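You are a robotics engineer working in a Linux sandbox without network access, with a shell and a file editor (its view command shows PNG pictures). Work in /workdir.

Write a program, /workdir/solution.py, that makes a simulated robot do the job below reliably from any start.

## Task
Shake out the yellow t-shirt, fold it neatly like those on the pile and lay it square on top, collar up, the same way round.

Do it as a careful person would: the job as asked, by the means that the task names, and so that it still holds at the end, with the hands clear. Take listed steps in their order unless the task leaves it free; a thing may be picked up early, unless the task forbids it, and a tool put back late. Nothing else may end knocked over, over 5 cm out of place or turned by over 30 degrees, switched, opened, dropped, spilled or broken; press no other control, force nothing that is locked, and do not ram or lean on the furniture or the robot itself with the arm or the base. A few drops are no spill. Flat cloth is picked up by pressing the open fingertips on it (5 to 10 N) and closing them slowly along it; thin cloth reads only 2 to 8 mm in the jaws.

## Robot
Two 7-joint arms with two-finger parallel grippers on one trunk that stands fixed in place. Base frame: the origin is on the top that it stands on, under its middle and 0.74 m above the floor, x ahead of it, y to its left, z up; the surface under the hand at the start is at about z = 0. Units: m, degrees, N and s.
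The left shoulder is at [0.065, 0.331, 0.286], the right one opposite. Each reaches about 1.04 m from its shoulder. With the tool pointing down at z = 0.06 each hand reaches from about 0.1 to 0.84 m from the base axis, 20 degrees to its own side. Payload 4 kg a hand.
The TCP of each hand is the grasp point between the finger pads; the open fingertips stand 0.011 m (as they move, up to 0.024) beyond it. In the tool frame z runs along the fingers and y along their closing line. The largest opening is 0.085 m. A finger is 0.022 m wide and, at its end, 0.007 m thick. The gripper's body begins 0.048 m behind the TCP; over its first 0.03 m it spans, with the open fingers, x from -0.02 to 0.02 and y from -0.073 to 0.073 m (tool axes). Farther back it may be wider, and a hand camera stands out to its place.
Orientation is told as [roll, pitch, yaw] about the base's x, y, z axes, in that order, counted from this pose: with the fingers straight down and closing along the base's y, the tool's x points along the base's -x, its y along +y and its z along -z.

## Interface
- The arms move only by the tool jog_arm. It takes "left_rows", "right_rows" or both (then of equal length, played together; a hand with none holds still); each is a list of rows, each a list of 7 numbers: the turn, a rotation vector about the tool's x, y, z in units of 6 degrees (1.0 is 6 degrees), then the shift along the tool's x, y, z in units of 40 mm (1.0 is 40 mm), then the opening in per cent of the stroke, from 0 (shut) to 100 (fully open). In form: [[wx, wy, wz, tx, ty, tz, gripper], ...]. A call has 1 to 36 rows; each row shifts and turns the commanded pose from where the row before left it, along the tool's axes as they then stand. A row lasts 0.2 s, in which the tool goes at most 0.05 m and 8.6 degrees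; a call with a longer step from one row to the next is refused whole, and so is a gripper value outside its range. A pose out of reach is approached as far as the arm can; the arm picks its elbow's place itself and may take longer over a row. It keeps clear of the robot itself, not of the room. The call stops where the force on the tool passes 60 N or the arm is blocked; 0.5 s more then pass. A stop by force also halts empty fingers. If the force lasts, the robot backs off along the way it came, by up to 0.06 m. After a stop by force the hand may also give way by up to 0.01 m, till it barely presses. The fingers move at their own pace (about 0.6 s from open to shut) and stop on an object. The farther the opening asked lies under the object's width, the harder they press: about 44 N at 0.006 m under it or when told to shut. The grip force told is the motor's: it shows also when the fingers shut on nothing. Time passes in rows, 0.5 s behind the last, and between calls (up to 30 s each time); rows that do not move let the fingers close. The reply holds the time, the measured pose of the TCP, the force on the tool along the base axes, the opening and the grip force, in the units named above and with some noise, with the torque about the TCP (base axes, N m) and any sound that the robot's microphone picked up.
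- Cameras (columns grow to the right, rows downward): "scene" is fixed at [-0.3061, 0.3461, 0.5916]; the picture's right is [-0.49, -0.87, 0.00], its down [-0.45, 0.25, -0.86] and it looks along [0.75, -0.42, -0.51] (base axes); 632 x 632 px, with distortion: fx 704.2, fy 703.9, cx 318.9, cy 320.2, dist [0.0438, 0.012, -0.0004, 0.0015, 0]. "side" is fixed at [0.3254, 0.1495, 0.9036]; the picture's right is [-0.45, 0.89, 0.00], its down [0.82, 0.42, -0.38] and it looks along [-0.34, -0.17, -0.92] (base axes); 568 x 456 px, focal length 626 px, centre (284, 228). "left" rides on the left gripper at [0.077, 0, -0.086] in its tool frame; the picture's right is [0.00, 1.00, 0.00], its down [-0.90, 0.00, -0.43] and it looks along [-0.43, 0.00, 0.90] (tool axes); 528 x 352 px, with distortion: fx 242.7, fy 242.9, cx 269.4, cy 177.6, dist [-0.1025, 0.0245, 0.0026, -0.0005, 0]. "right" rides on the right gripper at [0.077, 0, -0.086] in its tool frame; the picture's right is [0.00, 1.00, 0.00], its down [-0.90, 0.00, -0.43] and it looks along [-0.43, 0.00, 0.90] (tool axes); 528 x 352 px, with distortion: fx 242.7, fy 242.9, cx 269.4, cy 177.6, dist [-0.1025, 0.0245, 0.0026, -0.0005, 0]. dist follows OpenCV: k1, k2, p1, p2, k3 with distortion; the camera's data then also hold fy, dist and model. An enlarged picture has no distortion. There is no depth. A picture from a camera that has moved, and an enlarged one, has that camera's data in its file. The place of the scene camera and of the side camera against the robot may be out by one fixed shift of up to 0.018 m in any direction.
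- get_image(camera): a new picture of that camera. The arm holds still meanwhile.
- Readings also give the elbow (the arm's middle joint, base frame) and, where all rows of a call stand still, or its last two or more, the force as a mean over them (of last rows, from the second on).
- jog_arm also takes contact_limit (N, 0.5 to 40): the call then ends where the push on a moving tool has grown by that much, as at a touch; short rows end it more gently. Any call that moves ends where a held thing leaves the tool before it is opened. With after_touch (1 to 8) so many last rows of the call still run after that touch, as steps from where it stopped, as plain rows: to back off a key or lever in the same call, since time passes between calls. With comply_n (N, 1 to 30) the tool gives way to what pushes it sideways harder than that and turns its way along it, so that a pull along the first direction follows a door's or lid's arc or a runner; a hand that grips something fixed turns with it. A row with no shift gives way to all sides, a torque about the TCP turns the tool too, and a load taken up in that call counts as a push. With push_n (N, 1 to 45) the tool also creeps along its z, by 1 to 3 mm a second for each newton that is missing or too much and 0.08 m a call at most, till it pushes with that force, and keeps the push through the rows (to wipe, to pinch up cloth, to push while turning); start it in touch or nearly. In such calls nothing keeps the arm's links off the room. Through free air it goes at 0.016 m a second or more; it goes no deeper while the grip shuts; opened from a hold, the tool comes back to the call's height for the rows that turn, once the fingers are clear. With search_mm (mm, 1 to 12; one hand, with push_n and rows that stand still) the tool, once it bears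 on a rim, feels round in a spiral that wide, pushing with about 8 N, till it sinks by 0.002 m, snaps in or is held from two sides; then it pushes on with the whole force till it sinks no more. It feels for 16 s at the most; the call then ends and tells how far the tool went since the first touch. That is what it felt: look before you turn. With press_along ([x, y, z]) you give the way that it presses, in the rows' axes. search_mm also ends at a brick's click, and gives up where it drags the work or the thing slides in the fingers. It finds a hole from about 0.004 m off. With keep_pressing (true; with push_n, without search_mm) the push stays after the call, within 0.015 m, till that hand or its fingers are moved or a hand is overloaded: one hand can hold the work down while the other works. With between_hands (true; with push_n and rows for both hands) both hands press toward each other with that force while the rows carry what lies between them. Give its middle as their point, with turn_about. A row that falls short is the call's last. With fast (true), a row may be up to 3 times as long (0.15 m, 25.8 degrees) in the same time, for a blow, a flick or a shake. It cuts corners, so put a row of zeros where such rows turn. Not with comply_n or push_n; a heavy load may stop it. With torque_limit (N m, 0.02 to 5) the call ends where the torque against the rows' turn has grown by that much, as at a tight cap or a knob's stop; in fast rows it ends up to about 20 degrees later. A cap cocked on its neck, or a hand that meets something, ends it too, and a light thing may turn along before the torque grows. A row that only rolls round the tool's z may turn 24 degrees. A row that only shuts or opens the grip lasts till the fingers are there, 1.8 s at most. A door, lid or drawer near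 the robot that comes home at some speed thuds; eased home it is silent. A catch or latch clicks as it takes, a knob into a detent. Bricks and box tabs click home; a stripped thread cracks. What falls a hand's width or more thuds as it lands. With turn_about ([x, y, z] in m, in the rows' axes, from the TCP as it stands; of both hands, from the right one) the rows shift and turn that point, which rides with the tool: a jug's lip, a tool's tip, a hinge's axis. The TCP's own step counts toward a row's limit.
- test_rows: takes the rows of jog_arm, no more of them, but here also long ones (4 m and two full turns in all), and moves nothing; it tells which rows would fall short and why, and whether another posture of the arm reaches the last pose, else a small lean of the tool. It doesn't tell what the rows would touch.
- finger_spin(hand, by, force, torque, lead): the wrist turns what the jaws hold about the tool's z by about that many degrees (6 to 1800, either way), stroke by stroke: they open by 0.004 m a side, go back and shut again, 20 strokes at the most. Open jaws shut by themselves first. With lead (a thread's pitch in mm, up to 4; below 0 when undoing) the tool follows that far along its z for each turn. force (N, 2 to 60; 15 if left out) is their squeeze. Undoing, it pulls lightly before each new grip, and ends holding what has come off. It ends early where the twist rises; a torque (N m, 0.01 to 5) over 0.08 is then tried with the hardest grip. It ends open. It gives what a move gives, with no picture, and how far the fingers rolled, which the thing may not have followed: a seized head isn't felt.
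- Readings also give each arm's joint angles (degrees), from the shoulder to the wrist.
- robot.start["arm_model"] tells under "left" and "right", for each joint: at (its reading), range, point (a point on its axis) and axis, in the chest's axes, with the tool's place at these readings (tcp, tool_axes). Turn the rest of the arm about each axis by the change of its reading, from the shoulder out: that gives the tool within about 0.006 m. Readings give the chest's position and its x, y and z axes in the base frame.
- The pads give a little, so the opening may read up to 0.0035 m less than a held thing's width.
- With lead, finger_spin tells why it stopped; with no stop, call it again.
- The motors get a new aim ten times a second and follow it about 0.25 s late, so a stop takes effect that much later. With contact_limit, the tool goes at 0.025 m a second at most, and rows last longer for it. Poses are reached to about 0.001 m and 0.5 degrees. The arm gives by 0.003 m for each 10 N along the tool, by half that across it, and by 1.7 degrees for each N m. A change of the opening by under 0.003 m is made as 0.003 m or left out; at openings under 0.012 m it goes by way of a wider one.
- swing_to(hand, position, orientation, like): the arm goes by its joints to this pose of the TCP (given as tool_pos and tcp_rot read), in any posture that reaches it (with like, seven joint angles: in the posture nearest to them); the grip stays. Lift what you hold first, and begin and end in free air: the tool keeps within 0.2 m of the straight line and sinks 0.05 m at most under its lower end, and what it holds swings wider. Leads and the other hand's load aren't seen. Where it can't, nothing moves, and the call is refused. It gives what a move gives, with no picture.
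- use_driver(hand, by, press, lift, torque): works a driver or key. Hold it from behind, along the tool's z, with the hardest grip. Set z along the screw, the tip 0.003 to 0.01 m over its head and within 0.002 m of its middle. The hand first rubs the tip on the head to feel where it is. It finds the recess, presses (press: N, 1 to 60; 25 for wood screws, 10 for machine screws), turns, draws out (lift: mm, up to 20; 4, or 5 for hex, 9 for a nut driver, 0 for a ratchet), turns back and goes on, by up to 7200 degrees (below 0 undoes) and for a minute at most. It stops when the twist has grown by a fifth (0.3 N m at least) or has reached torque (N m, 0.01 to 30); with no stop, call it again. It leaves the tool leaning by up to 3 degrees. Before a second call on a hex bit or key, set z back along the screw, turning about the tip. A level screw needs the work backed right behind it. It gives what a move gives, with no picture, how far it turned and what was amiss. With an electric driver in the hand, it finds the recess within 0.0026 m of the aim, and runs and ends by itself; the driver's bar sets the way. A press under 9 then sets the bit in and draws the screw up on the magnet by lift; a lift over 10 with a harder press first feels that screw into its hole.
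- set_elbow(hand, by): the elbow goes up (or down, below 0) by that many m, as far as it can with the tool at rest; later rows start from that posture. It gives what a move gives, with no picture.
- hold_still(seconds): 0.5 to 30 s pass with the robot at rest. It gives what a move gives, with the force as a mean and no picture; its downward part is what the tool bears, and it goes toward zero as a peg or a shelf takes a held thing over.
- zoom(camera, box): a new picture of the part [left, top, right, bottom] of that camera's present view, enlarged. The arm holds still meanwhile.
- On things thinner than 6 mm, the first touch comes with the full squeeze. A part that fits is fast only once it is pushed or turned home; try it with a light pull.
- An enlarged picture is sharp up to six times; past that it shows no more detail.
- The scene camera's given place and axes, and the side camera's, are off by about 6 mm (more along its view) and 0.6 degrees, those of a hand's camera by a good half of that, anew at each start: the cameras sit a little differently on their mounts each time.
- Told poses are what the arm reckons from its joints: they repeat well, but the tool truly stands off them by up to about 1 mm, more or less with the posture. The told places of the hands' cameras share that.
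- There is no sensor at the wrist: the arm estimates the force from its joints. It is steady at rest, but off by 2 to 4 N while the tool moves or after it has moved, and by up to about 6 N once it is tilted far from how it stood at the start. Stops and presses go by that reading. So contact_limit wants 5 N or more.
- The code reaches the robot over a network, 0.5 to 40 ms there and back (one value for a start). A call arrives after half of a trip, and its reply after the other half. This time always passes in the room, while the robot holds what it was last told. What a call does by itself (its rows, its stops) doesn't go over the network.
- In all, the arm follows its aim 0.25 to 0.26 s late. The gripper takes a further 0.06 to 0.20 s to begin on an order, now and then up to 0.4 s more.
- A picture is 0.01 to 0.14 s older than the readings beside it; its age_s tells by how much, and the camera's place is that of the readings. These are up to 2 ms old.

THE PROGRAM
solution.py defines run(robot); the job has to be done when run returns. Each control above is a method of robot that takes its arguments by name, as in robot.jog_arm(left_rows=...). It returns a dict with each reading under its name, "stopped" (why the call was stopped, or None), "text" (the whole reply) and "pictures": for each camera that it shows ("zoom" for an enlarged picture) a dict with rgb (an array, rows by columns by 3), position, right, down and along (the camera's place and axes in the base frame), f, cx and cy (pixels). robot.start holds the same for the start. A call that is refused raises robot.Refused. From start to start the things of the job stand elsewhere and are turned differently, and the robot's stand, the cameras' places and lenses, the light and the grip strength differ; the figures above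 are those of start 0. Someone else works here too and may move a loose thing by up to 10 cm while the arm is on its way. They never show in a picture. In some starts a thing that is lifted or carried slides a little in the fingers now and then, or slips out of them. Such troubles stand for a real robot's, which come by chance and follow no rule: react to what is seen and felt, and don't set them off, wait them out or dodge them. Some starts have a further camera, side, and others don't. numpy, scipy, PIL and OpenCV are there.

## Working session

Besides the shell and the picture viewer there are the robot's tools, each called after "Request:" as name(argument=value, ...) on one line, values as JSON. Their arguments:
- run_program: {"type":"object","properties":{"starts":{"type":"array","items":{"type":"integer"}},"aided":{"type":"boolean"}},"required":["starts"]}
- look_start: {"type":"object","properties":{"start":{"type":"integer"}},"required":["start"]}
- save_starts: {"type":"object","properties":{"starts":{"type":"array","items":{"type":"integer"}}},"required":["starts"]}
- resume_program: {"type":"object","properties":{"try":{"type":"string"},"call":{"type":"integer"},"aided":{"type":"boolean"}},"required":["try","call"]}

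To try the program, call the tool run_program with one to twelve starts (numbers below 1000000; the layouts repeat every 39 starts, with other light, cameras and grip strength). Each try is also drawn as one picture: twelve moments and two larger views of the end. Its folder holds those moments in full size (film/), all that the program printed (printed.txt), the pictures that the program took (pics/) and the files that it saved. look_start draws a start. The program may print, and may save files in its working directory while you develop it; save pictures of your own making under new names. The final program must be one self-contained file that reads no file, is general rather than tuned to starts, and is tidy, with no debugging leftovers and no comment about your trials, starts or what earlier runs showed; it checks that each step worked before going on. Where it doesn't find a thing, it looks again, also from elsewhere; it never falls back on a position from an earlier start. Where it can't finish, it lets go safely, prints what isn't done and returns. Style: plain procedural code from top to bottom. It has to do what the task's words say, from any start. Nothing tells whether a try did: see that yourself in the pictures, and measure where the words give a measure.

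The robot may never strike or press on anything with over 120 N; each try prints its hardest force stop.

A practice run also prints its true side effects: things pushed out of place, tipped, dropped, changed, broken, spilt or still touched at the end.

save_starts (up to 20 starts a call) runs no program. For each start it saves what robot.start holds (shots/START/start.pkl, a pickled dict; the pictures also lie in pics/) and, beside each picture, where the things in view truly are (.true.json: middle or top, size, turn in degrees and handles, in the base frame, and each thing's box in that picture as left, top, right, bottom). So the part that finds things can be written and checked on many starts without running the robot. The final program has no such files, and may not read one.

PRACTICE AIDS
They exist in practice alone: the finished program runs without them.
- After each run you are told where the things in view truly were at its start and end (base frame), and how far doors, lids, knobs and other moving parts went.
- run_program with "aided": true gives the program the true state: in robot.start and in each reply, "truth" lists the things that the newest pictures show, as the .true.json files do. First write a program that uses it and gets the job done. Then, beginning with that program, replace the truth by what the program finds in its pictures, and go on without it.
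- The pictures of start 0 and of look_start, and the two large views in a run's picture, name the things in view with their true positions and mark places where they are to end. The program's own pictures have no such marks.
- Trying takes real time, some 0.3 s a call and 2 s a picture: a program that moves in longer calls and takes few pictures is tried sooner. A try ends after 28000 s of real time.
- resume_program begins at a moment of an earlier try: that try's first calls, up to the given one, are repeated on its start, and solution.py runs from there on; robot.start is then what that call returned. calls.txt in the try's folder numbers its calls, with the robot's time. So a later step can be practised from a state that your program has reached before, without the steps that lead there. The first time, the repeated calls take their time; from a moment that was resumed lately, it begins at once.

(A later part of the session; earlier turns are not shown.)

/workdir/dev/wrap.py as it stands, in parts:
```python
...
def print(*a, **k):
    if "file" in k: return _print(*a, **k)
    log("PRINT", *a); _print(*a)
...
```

View /workdir/v/a.png

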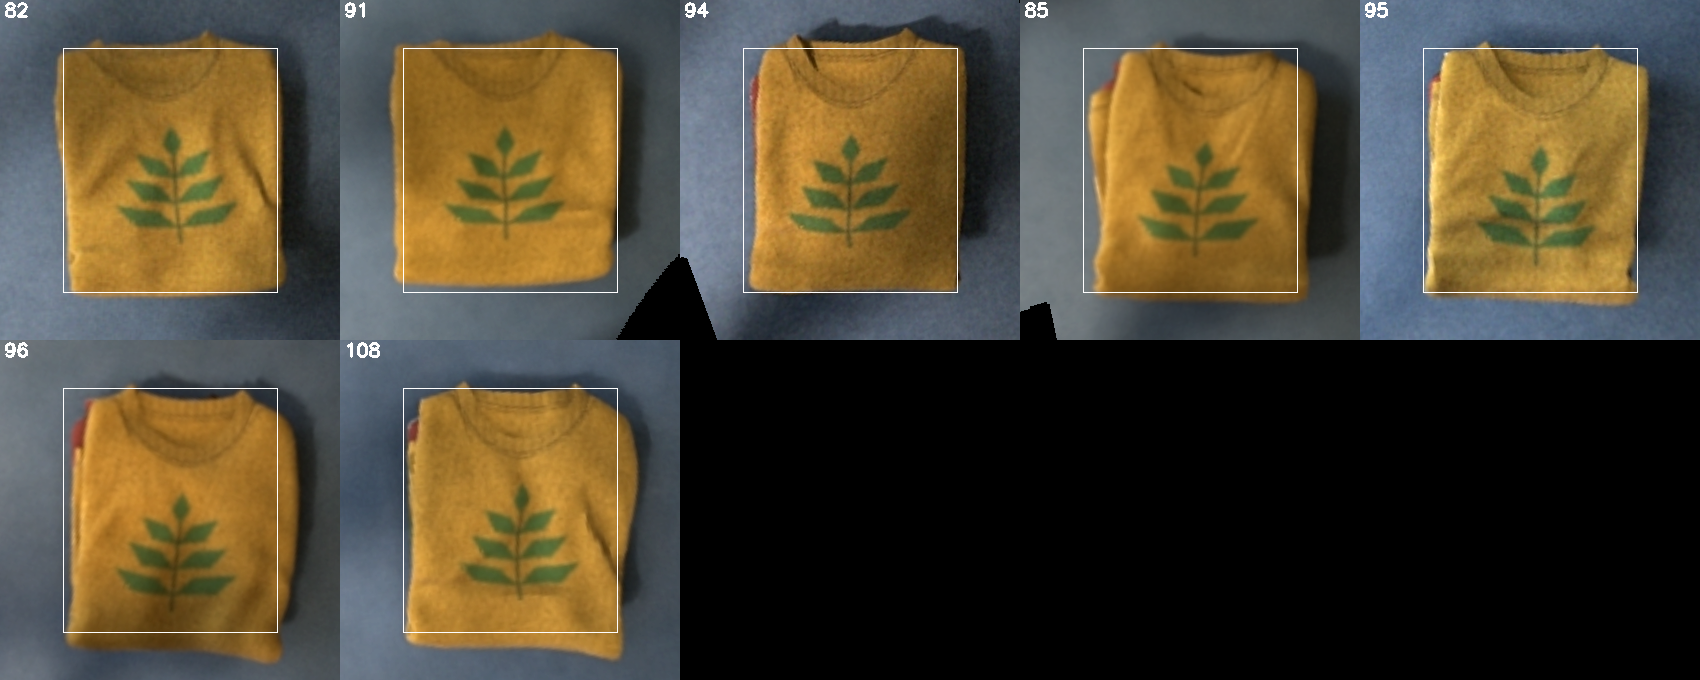

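View /workdir/runs/023_start82/film.png

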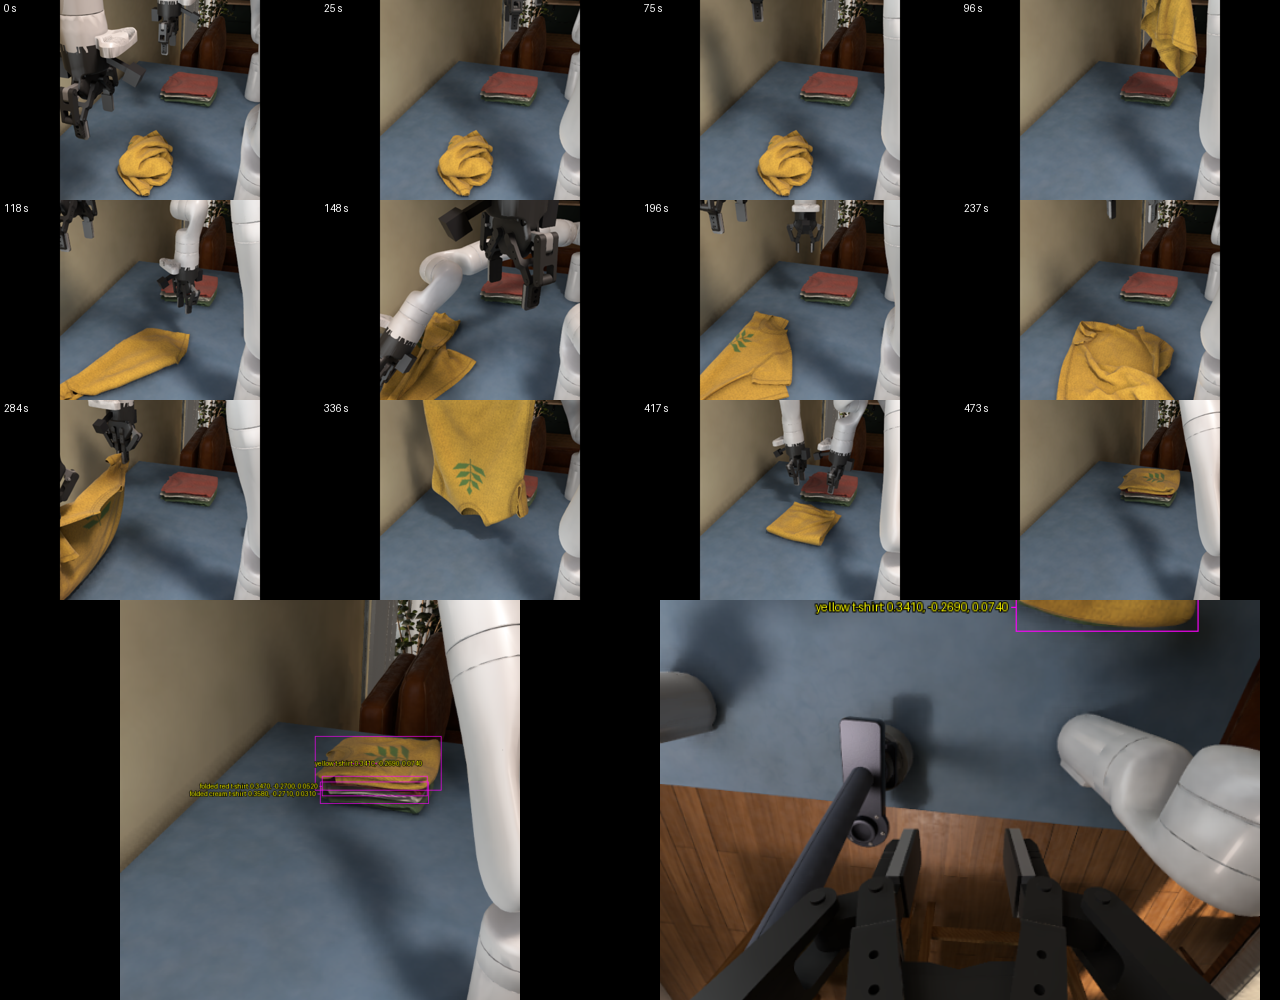

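```bash
cd /workdir; cut -c1-190 runs/023_start86/log.txt | grep -v -e " print " -e closed -e mark -e swing | head -90
```

```text
   36  108 #15 pile {'frame': array([ 0.297, -0.324,  0.   ]), 'size': array([0.23, 0.21]), 'height': np.float64(0.05200000000000001)} {'centre': [0.297, -0.32, 0.052], 'yaw': -90.0}
   36  108 #15 plan feel_pile [0.]
   43  129 #19 felt 0.05660007310810652
   45  141 #21 pile {'frame': array([ 0.301, -0.324,  0.   ]), 'size': array([0.228, 0.206]), 'height': np.float64(0.05660007310810652)} {'centre': [0.297, -0.32, 0.052], 'yaw': -90.0}
   74  229 #23 VIEW 1 None 1 area 0.031 ([[0.322, 0.181], [0.378, 0.12], [0.366, 0.064], [0.358, 0.244]], [0.487, 0.102, 0.009], 0.18, 0.088)
   74  229 #23 plan take_tip [0. 0.]
   88  507 #26 pinched l[  0.349   0.242   0.003 132.999] F[-0.3, -2.2, 9.3] w7.6/3 e0.01
   88  509 #26 plan lay_in_line [0. 0. 0. 0. 0. 0. 0. 0.]
  106 1034 #33 release l[  0.245  -0.074   0.023 160.099] F[1.5, -0.5, -0.1] w7.2/2 e0.02
  109 1088 #34 DONE lay_in_line
  113 1096 #36 VIEW 2 lay_in_line 1 area 0.048 ([[0.298, 0.193], [0.329, 0.288], [0.366, 0.28], [0.252, -0.072]], [0.413, 0.102, 0.014], 0.27, 0.051)
  113 1096 #36 plan take_tip [0. 0.]
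  130 1271 #41 pinched r[   0.377    0.282    0.004 -109.5  ] F[-1.3, -2.7, 6.8] w7.6/3 e0.02
  130 1272 #41 plan lay_in_line [0. 0. 0. 0. 0. 0. 0. 0.]
  146 1509 #46 release r[   0.401    0.468    0.028 -169.954] F[0.0, -0.7, 0.5] w4.0/22 e0.01
  148 1536 #47 DONE lay_in_line
  151 1545 #49 VIEW 3 lay_in_line 1 area 0.070 ([[0.449, 0.297], [0.372, 0.417], [0.394, 0.475], [0.407, 0.0]], [0.477, 0.27, 0.023], 0.39, 0.047)
  151 1549 #49 plan lay_by_tips [0.   0.   0.   0.   0.01 0.01 0.   0.   0.   0.   0.  ]
  175 1700 #53 pinched l[  0.39    0.474   0.002 263.1  ] F[2.1, -0.9, 6.2] w8.4/4 e0.00 r[  0.404   0.021   0.002 -88.   ] F[-1.8, -1.6, 6.4] w3.6/19 e0.04
  182 1807 #56 stretched 0.521 l[  0.306   0.472   0.478 261.373] F[1.4, -4.4, -1.6] w4.7/22 e0.01 r[  0.304  -0.062   0.479 -89.375] F[0.5, 1.0, 1.3] w3.6/18 e0.00
  192 1915 #61 release l[  0.495   0.465   0.011 261.3  ] F[-0.5, -2.1, -0.1] w4.7/22 e0.04 r[  0.492  -0.057   0.012 -89.801] F[0.7, -0.1, 1.7] w3.6/18 e0.00
  194 1933 #62 DONE lay_by_tips
  223 1967 #75 VIEW 4 lay_by_tips 3 area 0.094 ([[0.298, 0.269], [0.459, 0.405], [0.518, 0.418], [0.498, -0.08]], [0.569, 0.183, 0.002], 0.52, 0.043)
  223 1967 #75 hem None
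  223 1969 #75 plan lay_by_tips [0.   0.   0.   0.   0.   0.01 0.   0.   0.01 0.01 0.01]
  240 2048 #78 pinched l[  0.268   0.233   0.003 173.297] F[-0.1, -0.3, 8.5] w6.1/4 e0.01 r[  0.493  -0.054   0.002 -76.2  ] F[-2.9, -1.2, 8.3] w4.0/20 e0.03
  249 2126 #81 stretched 0.413 l[ 0.513  0.046  0.478 55.3  ] F[-4.0, -0.9, -1.2] w3.2/22 e0.02 r[   0.095   -0.029    0.48  -194.594] F[1.8, -0.2, 0.9] w3.6/20 e0.00
  258 2236 #85 release l[ 0.474  0.23   0.011 55.301] F[-2.2, -0.9, -0.3] w3.2/22 e0.04 r[   0.066    0.158    0.012 -194.394] F[2.7, -0.5, 0.7] w3.6/19 e0.00
  260 2251 #86 DONE lay_by_tips
  281 2282 #97 VIEW 5 lay_by_tips 4 area 0.142 ([[0.476, 0.2], [0.506, -0.024], [0.346, -0.197], [0.074, 0.179]], [0.126, -0.066, 0.002], 0.78, 0.037)
  281 2282 #97 hem (array([ 0.516, -0.066,  0.486,  0.26 ]), '0.327')
  281 2283 #97 plan lay_by_hem [0.01 0.   0.   0.   0.01 0.01 0.   0.   0.   0.01 0.01]
  294 2319 #102 pinched l[ 0.46   0.238  0.002 95.197] F[1.4, -0.3, 3.6] w3.2/15 e0.02 r[  0.486  -0.048   0.002 -84.81 ] F[0.9, -2.7, 3.9] w3.2/22 e0.02
  301 2376 #105 stretched 0.315 l[  0.176   0.177   0.543 141.646] F[3.0, -2.4, -0.4] w3.2/15 e0.08 r[  0.433  -0.026   0.545 -38.123] F[-3.0, 0.6, -0.7] w2.9/22 e0.00
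  315 2512 #110 release l[  0.318   0.348   0.012 142.   ] F[0.9, -0.3, -1.0] w3.2/15 e0.03 r[  0.565   0.152   0.012 -38.1  ] F[-1.2, -1.1, 0.9] w2.9/22 e0.00
  319 2536 #112 DONE lay_by_hem
  328 2553 #118 VIEW 6 lay_by_hem 3 area 0.138 ([[0.379, 0.326], [0.558, 0.18], [0.303, -0.1], [0.108, 0.02]], [0.204, -0.111, 0.007], 0.76, 0.04)
  328 2553 #118 fit [[0, -1], [1, 1]] [   0.474    0.272 -129.772] 0.039
  328 2553 #118 hem (array([0.594, 0.152, 0.336, 0.37 ]), '0.338')
  328 2555 #118 plan lay_by_tips [0.01 0.01 0.01 0.   0.01 0.   0.   0.   0.   0.01 0.01]
  345 2677 #122 pinched l[  0.128   0.02    0.005 175.979] F[0.8, 3.5, 13.8] w7.2/15 e0.02 r[  0.332  -0.121   0.003 -58.201] F[1.1, 0.2, 11.5] w8.4/6 e0.01
  353 2777 #125 stretched 0.324 l[  0.271   0.23    0.48  131.438] F[0.3, -1.1, 0.1] w6.5/13 e0.02 r[   0.332   -0.101    0.476 -102.94 ] F[-0.7, -0.3, 0.9] w4.7/22 e0.00
  362 2871 #129 release l[  0.085   0.19    0.013 131.029] F[0.0, -1.4, 1.1] w6.1/13 e0.01 r[   0.142   -0.133    0.012 -103.266] F[-0.7, -2.0, 0.7] w4.7/22 e0.02
  365 2893 #130 DONE lay_by_tips
  384 3047 #140 VIEW 7 lay_by_tips 4 area 0.158 ([[0.45, 0.273], [0.511, -0.057], [0.135, -0.11], [0.046, 0.196]], [0.044, 0.024, 0.002], 0.86, 0.037)
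  384 3047 #140 hem (array([ 0.513, -0.054,  0.443,  0.284]), '0.345')
  384 3048 #140 plan lay_by_hem [0.01 0.   0.   0.   0.01 0.01 0.   0.   0.   0.01 0.01]
  393 3127 #144 pinched l[  0.421   0.258   0.002 101.691] F[0.8, 0.0, 6.0] w4.0/13 e0.01 r[  0.481  -0.04    0.002 -78.294] F[1.1, -0.1, 5.2] w3.6/16 e0.01
  398 3187 #146 stretched 0.317 l[  0.174   0.176   0.544 141.765] F[2.5, -3.4, -1.2] w4.0/13 e0.07 r[  0.435  -0.025   0.542 -38.127] F[-2.7, 1.4, -0.1] w3.2/16 e0.01
  413 3324 #151 release l[  0.316   0.348   0.012 141.9  ] F[1.0, -1.8, -0.4] w4.0/14 e0.02 r[  0.566   0.15    0.012 -38.5  ] F[-0.7, -1.2, -0.7] w3.2/16 e0.00
  418 3342 #153 DONE lay_by_hem
  432 3364 #162 VIEW 8 lay_by_hem 4 area 0.164 ([[0.327, 0.371], [0.587, 0.164], [0.378, -0.167], [0.085, 0.048]], [0.161, -0.097, 0.002], 0.9, 0.04)
  432 3364 #162 fit [[0, -1], [1, 1]] [   0.455    0.265 -128.552] 0.011
  432 3364 #162 reach [0.218 0.181]
  432 3364 #162 hem (array([0.59 , 0.162, 0.318, 0.372]), '0.344')
  432 3367 #162 NO ROOM lay_by_tips
  432 3369 #162 plan lay_by_tips [0.06 0.01 0.   0.   0.01 0.   0.   0.   0.   0.01 0.01]
  448 3434 #164 pinched l[ 0.323  0.35   0.002 94.499] F[0.7, -1.1, 9.3] w4.0/21 e0.01 r[   0.568    0.159    0.002 -165.6  ] F[-0.5, -1.2, 4.9] w7.6/3 e0.01
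  456 3494 #167 stretched 0.322 l[  0.178   0.132   0.544 133.012] F[3.9, 0.1, -1.4] w4.0/21 e0.00 r[   0.513    0.133    0.542 -128.128] F[-3.9, -0.2, -0.2] w3.2/18 e0.00
  466 3578 #172 release l[  0.184   0.355   0.012 132.524] F[2.2, -1.7, -0.8] w4.0/20 e0.01 r[   0.507    0.355    0.012 -127.945] F[-3.1, -0.9, 0.0] w3.2/18 e0.00
  469 3597 #173 DONE lay_by_tips
  480 3624 #180 VIEW 9 lay_by_tips 3 area 0.163 ([[0.203, 0.437], [0.487, 0.426], [0.532, 0.073], [0.203, 0.024]], [0.372, -0.038, 0.002], 0.89, 0.033)
  480 3624 #180 hem (array([0.503, 0.427, 0.199, 0.437]), '0.304')
  480 3625 #180 plan lay_by_hem [0.02 0.01 0.   0.   0.   0.   0.   0.   0.   0.   0.  ]
  494 3667 #185 PRINT trying again: the fingers did not get hold of the cloth
  494 3667 #185 let go l[  0.483   0.419   0.12  178.273] F[0.0, -0.1, -0.5] w42.4/0 e0.03 r[   0.219    0.425    0.121 -181.783] F[-0.2, -1.3, -2.4] w42.0/0 e0.01
  506 3683 #192 VIEW 10 again 2 area 0.163 ([[0.202, 0.434], [0.494, 0.425], [0.532, 0.073], [0.202, 0.025]], [0.372, -0.038, 0.002], 0.89, 0.033)
  506 3683 #192 hem (array([0.508, 0.424, 0.198, 0.43 ]), '0.310')
  506 3684 #192 plan lay_by_hem [0.04 0.   0.   0.   0.01 0.01 0.   0.   0.   0.01 0.01]
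  513 3706 #195 pinched l[  0.224   0.394   0.003 179.203] F[1.0, 3.3, 9.3] w4.4/5 e0.01 r[   0.48     0.391    0.007 -180.968] F[-1.5, 0.4, 4.8] w2.5/20 e0.00
  523 3780 #198 stretched 0.284 l[  0.186   0.168   0.544 141.72 ] F[2.0, -2.5, -0.9] w2.5/22 e0.01 r[   0.419   -0.015    0.541 -218.394] F[-1.4, 0.9, -0.1] w2.5/21 e0.00
  535 3867 #203 release l[  0.329   0.338   0.012 141.7  ] F[0.3, -2.5, 0.7] w2.5/22 e0.02 r[   0.552    0.16     0.011 -218.497] F[-2.7, -0.4, 0.3] w2.5/21 e0.01
  539 3884 #205 DONE lay_by_hem
  554 3909 #215 VIEW 11 lay_by_hem 4 area 0.153 ([[0.325, 0.361], [0.552, 0.169], [0.372, -0.143], [0.105, 0.036]], [0.161, -0.096, 0.01], 0.84, 0.037)
  554 3909 #215 fit [[0, -1], [1, 1]] [   0.447    0.274 -126.692] 0.015
  554 3909 #215 reach [0.198 0.169]
  554 3909 #215 hem (array([0.57 , 0.165, 0.312, 0.365]), '0.326')
  554 3911 #215 plan lay_by_tips [0.02 0.01 0.   0.   0.01 0.   0.   0.   0.   0.01 0.01]
  560 3918 #216 CRASH Traceback (most recent call last):
  File "solution.py", line 1524, in run
    try: (globals().get("dev_run") or _run)(Spy(robot))
         ~~~~~~~~~~~~~~~~~~~~~~~~~~~~~~~~~~^^^^^^^^^^^^
  File "solution.py", line 1425, in run
    fold_and_stack(*spread_out())
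                    ~~~~~~~~~~^^
  File "solution.py", line 1229, in spread_out
    lay_anew(view, failures // 2)
    ~~~~~~~~^^^^^^^^^^^^^^^^^^^^^
  File "solution.py", line 1214, in lay_anew
    return lay(view, *arguments)
```

```bash
cd /workdir; for s in 80 89 83 88; do echo == $s; grep -e pinched -e "NO ROOM" -e " hem " -e stretched -e PRINT -e "fit " -e reach -e "NOT HELD" -e VIEW runs/023_start$s/log.txt | sed -E 's/F\[[^]]*\]//g; s/ e0\.[0-9]+//g; s/ +/ /g; s/\(\[\[.*//' | cut -c1-150 | grep -v -e "stretched.*XX"; done | head -190
```

```text
== 80
 92 263 #28 VIEW 1 None 1 area 0.029 
 99 366 #30 pinched l[ 0.339 0.182 0.002 135. ] w4.7/38
 123 1042 #39 VIEW 2 lay_in_line 1 area 0.055 
 146 1253 #45 pinched r[ 0.386 0.213 0.003 -98.199] w6.8/8
 171 1580 #54 VIEW 3 lay_in_line 1 area 0.058 
 194 1722 #59 pinched l[ 0.405 0.31 0.004 251.5 ] w7.2/7 r[ 0.406 -0.135 0.003 -90.6 ] w7.6/4
 201 1842 #62 stretched 0.500 l[ 0.325 0.501 0.48 251.003] w4.3/43 r[ 0.326 -0.011 0.475 -90.45 ] w4.7/43
 226 2008 #76 VIEW 4 lay_by_tips 3 area 0.081 
 226 2008 #76 hem (array([0.526, 0.496, 0.284, 0.256]), '0.341')
 233 2041 #79 pinched l[ 0.535 0.462 0.003 224.789] w4.3/43 r[ 0.321 0.249 0.003 -135.218] w4.0/13
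 241 2117 #82 stretched 0.317 l[ 0.524 -0.02 0.545 180.257] w4.3/43 r[ 0.195 -0.019 0.543 -179.992] w4.0/11
 268 2289 #96 VIEW 5 lay_by_hem 3 area 0.113 
 268 2289 #96 fit [[0, -1], [1, 1]] [ 0.364 0.276 -93.253] 0.078
 268 2289 #96 hem (array([0.534, 0.232, 0.182, 0.22 ]), '0.352')
 286 2381 #99 pinched l[ 0.201 0.204 0.004 141.419] w3.6/38 r[ 0.518 0.22 0.004 -141.4 ] w7.2/6
 292 2440 #101 stretched 0.333 l[ 0.19 0.131 0.542 139.578] w3.6/38 r[ 0.535 0.133 0.541 -143.518] w7.2/6
 316 2606 #114 VIEW 6 lay_by_tips 3 area 0.118 
 316 2606 #114 hem (array([0.541, 0.379, 0.189, 0.381]), '0.352')
 327 2653 #118 pinched l[ 0.208 0.35 0.005 179.475] w2.5/43 r[ 0.521 0.351 0.008 -180.369] w2.9/41
 335 2738 #121 stretched 0.318 l[ 0.177 0.177 0.545 141.362] w2.5/43 r[ 0.438 -0.025 0.543 -218.561] w2.9/41
 370 2894 #138 VIEW 7 lay_by_hem 4 area 0.097 
 370 2894 #138 fit [[0, -1], [1, 1]] [ 0.485 0.288 -130.462] 0.122
 370 2894 #138 hem None
 383 2937 #141 pinched l[ 0.573 0.14 0.003 16.899] w3.6/40 r[ 0.123 0.048 0.003 -170.108] w3.6/41
 397 3094 #146 stretched 0.508 l[ 0.125 0.165 0.48 185.267] w3.6/40 r[ 0.645 0.164 0.479 -1.506] w3.6/42
 426 3274 #160 VIEW 8 lay_by_tips 3 area 0.141 
 426 3274 #160 hem (array([0.234, 0.007, 0.57 , 0.013]), '0.336')
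 444 3320 #167 pinched l[0.55 0.04 0.002 0.807] w4.0/29 r[ 0.254 0.038 0.002 -179.504] w2.5/42
 451 3394 #170 stretched 0.316 l[ 0.187 0.16 0.542 140.958] w3.6/28 r[ 0.441 -0.048 0.542 -39.124] w2.5/43
 487 3508 #188 VIEW 9 lay_by_hem 4 area 0.165 
 487 3508 #188 fit [[0, -1], [1, 1]] [ 0.474 0.242 -129.167] 0.008
 487 3508 #188 reach [0.224 0.208]
 495 3531 #191 pinched l[ 0.574 0.133 0.003 50.603] w2.5/28 r[ 0.388 -0.18 0.003 -129.09 ] w4.3/28
 516 3593 #202 VIEW 10 fold_side 3 area 0.128 
 516 3593 #202 fit [[0, -1], [1, 1]] [ 0.458 0.258 -133.307] 0.046
 516 3593 #202 fit [[0.0, -1.0], [1.0, 0.099]] [ 0.48 0.238 -130.767] 0.008
 532 3641 #209 pinched l[ 0.359 0.314 0.002 229.385] w3.2/32 r[ 0.097 0.072 0.003 -131.008] w4.3/43
 555 3705 #222 VIEW 11 fold_side 3 area 0.097 
 555 3705 #222 fit [[0.0, -1.0], [1.0, 0.099]] [ 0.501 0.218 -131.827] 0.048
 555 3705 #222 fit [[0.0, -0.099], [1.0, 0.099]] [ 0.481 0.239 -131.827] 0.009
== 89
 70 176 #24 VIEW 1 None 1 area 0.031 
 81 296 #28 pinched l[ 0.306 0.201 0.002 166.4 ] w4.5/26
 102 843 #37 VIEW 2 lay_in_line 1 area 0.055 
 115 917 #42 pinched r[ 0.449 0.272 0.003 -126.9 ] w5.6/22
 137 1216 #50 VIEW 3 lay_in_line 1 area 0.061 
 175 1547 #55 pinched l[ 0.331 0.385 0. 262.5 ] w4.0/24 r[ 0.479 -0.049 0.003 -59.1 ] w4.8/7
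 181 1631 #57 stretched 0.528 l[ 0.325 0.476 0.479 243.665] w4.0/23 r[ 0.326 -0.064 0.478 -77.778] w4.8/6
 208 1791 #73 VIEW 4 lay_by_tips 4 area 0.070 
 208 1791 #73 hem (array([0.523, 0.485, 0.295, 0.217]), '0.352')
 215 1817 #76 pinched l[ 0.534 0.452 0.003 229.789] w4.5/34 r[ 0.331 0.213 0.002 -130.303] w3.2/34
 222 1885 #78 stretched 0.318 l[ 0.559 0.047 0.542 184.71 ] w4.0/34 r[ 0.229 0.027 0.543 -175.504] w3.2/33
 246 2034 #92 VIEW 5 lay_by_hem 4 area 0.108 
 246 2034 #92 fit [[0, -1], [1, 1]] [ 0.354 0.34 -85.377] 0.078
 246 2034 #92 hem (array([0.534, 0.302, 0.186, 0.272]), '0.349')
 256 2081 #94 pinched l[ 0.205 0.26 0.005 147.714] w3.5/22 r[ 0.523 0.283 0.004 -116.908] w4.8/28
 261 2147 #96 stretched 0.317 l[ 0.2 0.225 0.541 133.696] w3.5/22 r[ 0.524 0.167 0.541 -131.218] w4.8/27
 302 2385 #114 VIEW 6 lay_by_tips 4 area 0.106 
 302 2385 #114 hem (array([0.571, 0.408, 0.229, 0.462]), '0.346')
 315 2441 #120 PRINT trying again: the fingers did not get hold of the cloth
 322 2449 #124 VIEW 7 again 1 area 0.110 
 322 2449 #124 hem (array([0.585, 0.397, 0.237, 0.465]), '0.355')
 322 2450 #124 NO ROOM lay_by_hem
 336 2562 #126 pinched l[ 0.259 0.44 0.003 158.718] w8.8/3 r[ 0.555 0.383 0.007 -121.431] w6.4/12
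 346 2649 #129 stretched 0.315 l[ 0.218 0.165 0.544 159.485] w4.0/26 r[ 0.541 0.111 0.542 -120.245] w6.4/12
 378 2825 #145 VIEW 8 lay_by_tips 4 area 0.110 
 378 2825 #145 hem (array([0.599, 0.347, 0.251, 0.409]), '0.353')
 390 2877 #150 PRINT trying again: the fingers did not get hold of the cloth
 396 2886 #154 VIEW 9 again 1 area 0.111 
 396 2886 #154 hem None
 416 3000 #158 pinched l[ 0.584 0.322 0.003 33.9 ] w8.3/4 r[ 0.263 0.052 0.002 -145.3 ] w3.5/25
 422 3065 #160 stretched 0.495 l[ 0.406 0.256 0.476 83.298] w4.5/29 r[ 0.404 -0.251 0.477 -96.626] w3.5/25
 451 3177 #174 VIEW 10 lay_by_tips 3 area 0.081 
 451 3177 #174 hem None
 471 3263 #176 pinched l[ 0.378 0.032 0.002 188.6 ] w3.5/34 r[ 0.608 -0.233 0. -75.6 ] w4.5/34
 480 3336 #179 stretched 0.380 l[ 0.375 0.438 0.48 137.231] w3.5/34 r[ 0.309 0.052 0.48 -126.646] w4.0/34
 510 3450 #196 VIEW 11 lay_by_tips 4 area 0.147 
 510 3450 #196 hem (array([0.475, 0.476, 0.149, 0.468]), '0.326')
 510 3451 #196 NO ROOM lay_by_hem
 528 3500 #200 pinched l[ 0.102 0.109 0.002 242.704] w4.0/26 r[ 0.497 0.13 0.005 -24.9 ] w6.4/25
 536 3579 #203 stretched 0.421 l[ 0.379 0.241 0.48 140.021] w4.0/25 r[ 0.303 -0.186 0.477 -127.126] w5.6/23
== 83
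 77 240 #22 VIEW 1 None 1 area 0.030 
 86 382 #25 pinched r[ 0.251 -0.097 0.001 -157.1 ] w4.0/44
 113 1033 #36 VIEW 2 lay_in_line 1 area 0.053 
 123 1121 #39 pinched l[ 0.287 -0.108 0.004 120.498] w5.0/41
 156 1652 #52 VIEW 3 lay_in_line 1 area 0.064 
 180 1804 #56 pinched l[ 0.329 0.053 0. 120. ] w4.3/44 r[ 0.438 -0.363 0.004 -236.7 ] w6.3/10
 187 1896 #59 stretched 0.482 l[ 0.174 -0.025 0.479 145.123] w4.3/44 r[ 0.492 -0.402 0.476 -211.796] w5.9/8
 220 2033 #75 VIEW 4 lay_by_tips 3 area 0.118 
 220 2033 #75 hem (array([ 0.531, -0.33 , 0.333, -0.064]), '0.332')
 220 2034 #75 NO ROOM lay_by_hem
 247 2142 #80 pinched l[ 0.025 -0.167 0.001 145.798] w4.0/44 r[ 0.331 -0.537 0.001 -245.4 ] w3.3/44
 252 2200 #82 stretched 0.508 l[ 0.165 -0.014 0.479 146.124] w4.0/44 r[ 0.498 -0.413 0.479 -245.67 ] w3.3/44
 287 2356 #98 VIEW 5 lay_by_tips 3 area 0.133 
 287 2356 #98 hem (array([ 0.559, -0.26 , 0.343, 0.002]), '0.340')
 299 2388 #102 pinched l[ 0.334 -0.033 0.002 129.807] w2.3/44 r[ 0.524 -0.262 0.002 -230.303] w2.3/44
 304 2431 #104 stretched 0.308 l[ 0.261 -0.021 0.542 121.052] w2.3/43 r[ 0.429 -0.293 0.544 -239.097] w2.3/44
 334 2616 #120 VIEW 6 lay_by_hem 4 area 0.169 
 334 2616 #120 hem (array([ 0.632, -0.178, 0.462, 0.116]), '0.340')
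 347 2728 #122 pinched l[ 0.117 -0.06 0.003 149.9 ] w4.3/38 r[ 0.303 -0.382 0.004 -265.698] w5.6/6
 354 2804 #125 stretched 0.395 l[ 0.265 0.04 0.481 160.324] w4.3/36 r[ 0.528 -0.271 0.474 -254.757] w5.6/6
 379 2908 #139 VIEW 7 lay_by_tips 3 area 0.142 
 379 2908 #139 hem (array([ 0.169, -0.082, 0.389, -0.34 ]), '0.339')
 399 2964 #147 PRINT trying again: the fingers did not get hold of the cloth
 409 2981 #154 VIEW 8 again 2 area 0.136 
 409 2981 #154 hem (array([ 0.18 , -0.072, 0.394, -0.334]), '0.338')
 420 3038 #158 PRINT trying again: the fingers did not get hold of the cloth
 430 3053 #164 VIEW 9 again 2 area 0.135 
 430 3053 #164 hem (array([ 0.182, -0.074, 0.394, -0.334]), '0.335')
 448 3219 #167 pinched l[ 0.417 0.147 0.004 85.701] w6.9/9 r[ 0.654 -0.125 0.004 -175.999] w8.9/10
 454 3287 #170 stretched 0.364 l[ 0.239 -0.003 0.48 94.863] w4.3/44 r[ 0.528 -0.244 0.478 -167.068] w7.9/9
 473 3398 #180 VIEW 10 lay_by_tips 2 area 0.145 
 473 3398 #180 hem (array([ 0.165, -0.136, 0.429, -0.354]), '0.342')
 490 3448 #186 PRINT trying again: the fingers did not get hold of the cloth
 511 3466 #195 VIEW 11 again 2 area 0.147 
 511 3466 #195 hem (array([ 0.166, -0.143, 0.43 , -0.359]), '0.341')
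 511 3467 #195 NO ROOM lay_by_hem
 528 3549 #198 pinched l[ 0.361 0.153 0.003 131.5 ] w3.6/44 r[ 0.668 -0.096 0.004 -173.9 ] w8.3/6
 535 3606 #201 stretched 0.423 l[ 0.195 0.033 0.475 131.184] w3.6/44 r[ 0.531 -0.243 0.479 -174.858] w8.3/6
 557 3723 #212 VIEW 12 lay_by_tips 2 area 0.148 
 557 3723 #212 hem (array([ 0.141, -0.114, 0.397, -0.338]), '0.340')
== 88
 87 204 #30 VIEW 1 None 1 area 0.026 
 92 324 #32 pinched l[ 0.398 0.051 0.004 130.5 ] w6.8/23
 117 953 #41 VIEW 2 lay_in_line 1 area 0.038 
 131 1056 #46 pinched r[ 0.352 0.223 0.008 -124.3 ] w10.9/29
 152 1369 #54 VIEW 3 lay_in_line 1 area 0.040 
 163 1436 #57 pinched l[ 0.355 -0.03 0.004 89.5 ] w8.1/20
 194 1769 #69 VIEW 4 lay_in_line 1 area 0.047 
 217 1914 #72 pinched l[ 0.424 0.437 0. 55.5 ] w7.7/4 r[ 0.19 0.106 0.003 -134.1 ] w8.7/6
 224 2007 #75 stretched 0.442 l[ 0.269 0.23 0.48 100.363] w4.3/29 r[ 0.346 -0.217 0.477 -89.404] w4.7/28
 244 2149 #85 VIEW 5 lay_by_tips 2 area 0.059 
 244 2149 #85 hem None
 260 2279 #88 pinched l[ 0.396 0.222 0.005 134.7 ] w7.7/22 r[ 0.558 -0.177 0.004 -57. ] w8.4/5
 266 2392 #90 NOT HELD l[ 0.201 0.269 0.476 132.862] w7.1/20 r[ 0.359 -0.171 0.475 -58.4 ] w0.0/10
 266 2392 #90 PRINT trying again: the cloth is not in the fingers
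 289 2652 #100 VIEW 6 lay_in_line 1 area 0.052 
 298 2685 #103 pinched r[ 0.453 0.204 0.004 -131.7 ] w4.3/24
 325 2931 #113 VIEW 7 lay_in_line 1 area 0.056 
 344 3015 #118 pinched l[ 0.399 0.292 0.004 273.4 ] w5.6/23 r[ 0.442 -0.138 0.004 -94.7 ] w4.7/21
 349 3063 #120 stretched 0.450 l[ 0.325 0.416 0.475 267.672] w5.6/22 r[ 0.326 -0.046 0.476 -99.447] w4.3/19
 384 3239 #137 VIEW 8 lay_by_tips 4 area 0.062 
 384 3239 #137 hem None
 400 3271 #141 pinched l[ 0.394 0.35 0.002 148.201] w3.7/26 r[ 0.533 -0.039 0.004 -64.7 ] w7.1/23
 406 3336 #143 stretched 0.441 l[ 0.346 0.232 0.477 128.814] w3.1/26 r[ 0.343 -0.221 0.476 -84.407] w6.5/22
 424 3462 #153 VIEW 9 lay_by_tips 2 area 0.070 
 424 3462 #153 hem None
 439 3535 #155 pinched l[ 0.31 0.101 0.003 183.101] w2.8/30 r[ 0.563 -0.212 0.002 -62.8 ] w7.7/3
 445 3603 #157 stretched 0.457 l[ 0.323 0.198 0.476 133.608] w2.8/30 r[ 0.24 -0.263 0.475 -111.245] w4.3/30
 480 3766 #175 VIEW 10 lay_by_tips 4 area 0.090 
 480 3766 #175 hem (array([0.395, 0.07 , 0.121, 0.234]), '0.319')
 495 3818 #181 pinched l[ 0.122 0.2 0.006 149.411] w6.5/6 r[ 0.363 0.055 0.002 -30.906] w2.8/18
 500 3871 #183 stretched 0.284 l[ 0.2 0.143 0.542 140.815] w5.6/3 r[ 0.428 -0.046 0.543 -39.16 ] w2.5/30
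 531 3957 #198 VIEW 11 lay_by_hem 4 area 0.136 
 531 3957 #198 hem (array([0.587, 0.13 , 0.343, 0.336]), '0.319')
 546 4024 #201 pinched l[ 0.126 -0.032 0.004 170.795] w8.4/4 r[ 0.363 -0.177 0.003 -66.4 ] w4.3/26
 555 4091 #204 stretched 0.314 l[ 0.227 0.276 0.48 192.617] w3.7/26 r[ 0.548 0.222 0.474 -45.145] w4.3/24
```

```bash
cd /workdir; for d in runs/022_start4 runs/023_start{82,91,94,85,95,96,108} runs/015_start* runs/013_start*; do python3 - $d <<'E'
import sys,glob,pickle
fs=sorted(glob.glob(sys.argv[1]+'/view*.pkl')); out=[]
for f in fs:
    d=pickle.load(open(f,'rb')); t=d['truth'].get('yellow t-shirt')
    if t: out.append((d['tag'],t))
if out and out[-1][0] in('stack',):
    flat=[t for g,t in out if g and g.startswith(('lay','stroke'))][-1:]
    print(sys.argv[1][5:], 'flat', [(t['lies_open'],t['top_z'],[c[2] for c in t['own_corners'][2:]]) for t in flat], 'tops',[t['top_z'] for g,t in out if g in('fold_side','fold_hem','stack')], {k:v for k,v in out[-1][1].items() if k in('size','yaw')})
E
done; python3 - <<'E'
import pickle,glob
d=pickle.load(open(sorted(glob.glob('/workdir/runs/023_start82/view*.pkl'))[-1],'rb')); print(d['truth'])
E
grep -h -B1 "did not get hold" runs/023_start*/log.txt | grep closed | cut -c1-200
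```

```text
022_start4 flat [] tops [0.026, 0.037, 0.041, 0.102] {}
023_start82 flat [(0.91, 0.028, [0.017, 0.007])] tops [0.028, 0.035, 0.04, 0.095] {}
023_start91 flat [(0.93, 0.04, [0.018, 0.007])] tops [0.04, 0.031, 0.042, 0.097] {}
023_start94 flat [(0.92, 0.027, [0.001, 0.001])] tops [0.034, 0.034, 0.035, 0.094] {}
023_start85 flat [(0.9, 0.033, [0.033, 0.001])] tops [0.039, 0.037, 0.043, 0.097] {}
023_start95 flat [(0.93, 0.023, [0.001, 0.001])] tops [0.031, 0.033, 0.035, 0.095] {}
023_start96 flat [(0.92, 0.022, [0.001, 0.008])] tops [0.044, 0.039, 0.049, 0.092] {}
023_start108 flat [(0.92, 0.029, [0.001, 0.001])] tops [0.04, 0.039, 0.045, 0.097] {}
013_start10 flat [(0.91, 0.024, [0.016, 0.009])] tops [0.034, 0.036, 0.038, 0.1] {}
013_start2 flat [(0.9, 0.026, [0.001, 0.003])] tops [0.038, 0.04, 0.043, 0.106] {}
013_start24 flat [(0.91, 0.024, [0.021, 0.019])] tops [0.027, 0.036, 0.048, 0.108] {}
013_start30 flat [(0.94, 0.02, [0.001, 0.001])] tops [0.029, 0.028, 0.035, 0.105] {}
013_start4 flat [(0.95, 0.026, [0.007, 0.013])] tops [0.026, 0.032, 0.042, 0.131] {}
{'yellow t-shirt': {'name': 'yellow t-shirt', 'centre': [0.341, -0.269, 0.074], 'corners': [[0.238, -0.378, 0.089], [0.468, -0.372, 0.057], [0.462, -0.16, 0.068], [0.229, -0.174, 0.084]], 'top_z': 0.095, 'own_corners': [[0.429, -0.186, 0.069], [0.421, -0.322, 0.069], [0.424, -0.301, 0.077], [0.368, -0.218, 0.076]], 'lies_open': 0.31, 'neck': [0.473, -0.25, 0.052]}, 'folded red t-shirt': {'name': 'folded red t-shirt', 'centre': [0.347, -0.27, 0.052], 'size': [0.215, 0.244, 0.021], 'yaw': -90.0, 'tilt': 0, 'foot_top_z': [0.041, 0.062]}, 'folded cream t-shirt': {'name': 'folded cream t-shirt', 'centre': [0.358, -0.271, 0.031], 'size': [0.215, 0.244, 0.021], 'yaw': -89.0, 'tilt': 0, 'foot_top_z': [0.019, 0.043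]}, 'folded green t-shirt': {'name': 'folded green t-shirt', 'centre': [0.35, -0.267, 0.01], 'size': [0.215, 0.244, 0.021], 'yaw': -91.0, 'tilt': 0, 'foot_top_z': [-0.002, 0.022]}}
  417 3019 #157 closed l[  0.404  -0.294   0.003 129.153] F[-1.9, -1.0, 5.0] w0.0/35 e0.02 r[   0.224   -0.069    0.004 -230.926] F[-4.1, -4.5, 16.2] w4.0/11 e0.06
  488 3434 #185 closed l[  0.432  -0.32    0.003 140.467] F[-2.3, -2.0, 5.3] w0.0/27 e0.00 r[   0.2     -0.125    0.005 -219.678] F[-2.5, -3.5, 9.3] w2.3/44 e0.03
  492 3655 #184 closed l[  0.483   0.397   0.003 177.978] F[-0.1, 2.0, 5.2] w3.6/22 e0.04 r[   0.218    0.408    0.004 -181.657] F[-0.2, -0.2, 4.1] w0.0/3 e0.01
  313 2422 #119 closed l[  0.55    0.383   0.006 171.045] F[0.1, 1.9, 5.7] w2.9/11 e0.04 r[   0.245    0.431    0.005 -189.117] F[0.9, 1.3, 5.8] w1.9/26 e0.00
  388 2858 #149 closed l[  0.266   0.376   0.003 170.006] F[0.3, 1.8, 5.4] w4.0/30 e0.01 r[   0.574    0.325    0.007 -190.023] F[-0.3, 0.9, 7.1] w0.0/5 e0.01
```

```bash
cd /workdir; cat > dev/judge.py <<'E'
# true bounding corners of the stacked shirt in the true pile frame
import sys,glob,pickle,numpy as np
np.set_printoptions(precision=0,suppress=True,linewidth=200)
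for r in sys.argv[1:]:
    fs=sorted(glob.glob(r+'/view*.pkl'))
    if not fs: continue
    d=pickle.load(open(fs[-1],'rb')); t=d['truth'].get('yellow t-shirt'); p=d['truth'].get('folded red t-shirt')
    if not t or t['centre'][2]<0.06: continue
    fr=np.r_[p['centre'][:2],p['yaw']+90] if p else d['pile']['frame']; a=np.radians(fr[2]); M=np.array([[np.cos(a),np.sin(a)],[-np.sin(a),np.cos(a)]])
    L=lambda q:(np.array(q)[...,:2]-fr[:2])@M.T*1000
    c=L(t['corners']); c=c[np.argsort(np.arctan2(c[:,1],c[:,0]))]
    print(r[5:],'corners-err',(c-np.sign(c)*[122,107.5]).ravel(),'centre',L(t['centre']),'neck',L(t['neck']),t['neck'][2],'top',t['top_z'],'my pile',L(d['pile']['frame']),d['pile']['size']*1000)
E
python3 dev/judge.py runs/023_* runs/022*; grep -h "pile {" runs/023_*/log.txt | sed -E 's/np.float64//; s/ +/ /g' | cut -c1-170 | awk 'NR%3==2'
```

```text
023_start108 corners-err [-16.   9. -26. -12. -12. -16.  -1.  -9.] centre [-22.  -9.] neck [120. -10.] 0.063 top 0.097 my pile [-1.  1.] [228. 206.]
023_start82 corners-err [ 13.  -0.  -1.   6.  -7.   3.   4. -11.] centre [-6.  1.] neck [126.  20.] 0.052 top 0.095 my pile [ 3. -3.] [228. 208.]
023_start85 corners-err [ -4.  -4. -22. -11.  -4. -35.  10.  -9.] centre [-17.  -4.] neck [117. -18.] 0.064 top 0.097 my pile [ 2. -8.] [226. 206.]
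023_start91 corners-err [ 15.  12. -14.  -4.  -6.   2.  11.   1.] centre [-4.  3.] neck [124.   9.] 0.056 top 0.097 my pile [4. 0.] [234. 208.]
023_start94 corners-err [  2.   9.  -7.  -4.  -5. -23.   8.  -8.] centre [-9. -6.] neck [122.   1.] 0.061 top 0.094 my pile [ 2. -7.] [229. 205.]
023_start95 corners-err [ -6.   1. -21.  -8.  -5. -28.   4.  -6.] centre [-16.  -6.] neck [115. -12.] 0.064 top 0.095 my pile [ 4. -2.] [225. 202.]
023_start96 corners-err [-31.   2. -31. -10. -13. -29.  -6.  -2.] centre [-32. -11.] neck [111. -14.] 0.064 top 0.092 my pile [-1. -7.] [232. 208.]
022_start4 corners-err [ 16.   6.  -6.   9. -15.  11.  12.  -0.] centre [-7.  7.] neck [121.  25.] 0.06 top 0.102 my pile [ 2. -0.] [224. 204.]
 52 105 #22 pile {'frame': array([ 0.819, 0.046, 90. ]), 'size': array([0.228, 0.206]), 'height': (0.058885998588286366)} {'centre': [0.82, 0.047, 0.052], 'yaw': 0.0}
 60 174 #25 pile {'frame': array([ 0.296, -0.372, 1.042]), 'size': array([0.228, 0.206]), 'height': (0.05749559697777742)} {'centre': [0.297, -0.37, 0.052], 'yaw': -90.0}
 431 3420 #164 pile {'frame': array([ 0.35 , -0.273, 0. ]), 'size': array([0.228, 0.208]), 'height': (0.05640032898606177)} {'centre': [0.347, -0.27, 0.052], 'yaw': -90.0
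 34 100 #14 pile {'frame': array([ 0.543, -0.341, 45. ]), 'size': array([0.236, 0.211]), 'height': (0.04000000000000001)} {'centre': [0.542, -0.335, 0.052], 'yaw': -45.0}
 36 108 #15 pile {'frame': array([ 0.297, -0.324, 0. ]), 'size': array([0.23, 0.21]), 'height': (0.05200000000000001)} {'centre': [0.297, -0.32, 0.052], 'yaw': -90.0}
 64 134 #28 pile {'frame': array([ 0.296, -0.372, 0. ]), 'size': array([0.228, 0.21 ]), 'height': (0.057691909883288074)} {'centre': [0.297, -0.37, 0.052], 'yaw': -90.0}
 36 76 #15 pile {'frame': array([ 0.352, -0.32 , 0. ]), 'size': array([0.23, 0.21]), 'height': (0.06400000000000002)} {'centre': [0.347, -0.32, 0.052], 'yaw': -90.0}
 38 71 #14 pile {'frame': array([ 0.619, -0.337, 45.855]), 'size': array([0.235, 0.21 ]), 'height': (0.04600000000000001)} {'centre': [0.613, -0.335, 0.052], 'yaw': -45.0
 37 71 #14 pile {'frame': array([ 0.548, -0.407, 45. ]), 'size': array([0.231, 0.205]), 'height': (0.05200000000000001)} {'centre': [0.542, -0.405, 0.052], 'yaw': -45.0}
 39 121 #14 pile {'frame': array([ 0.727, 0.045, 90. ]), 'size': array([0.24 , 0.218]), 'height': (0.03700000000000001)} {'centre': [0.72, 0.047, 0.052], 'yaw': 0.0}
```

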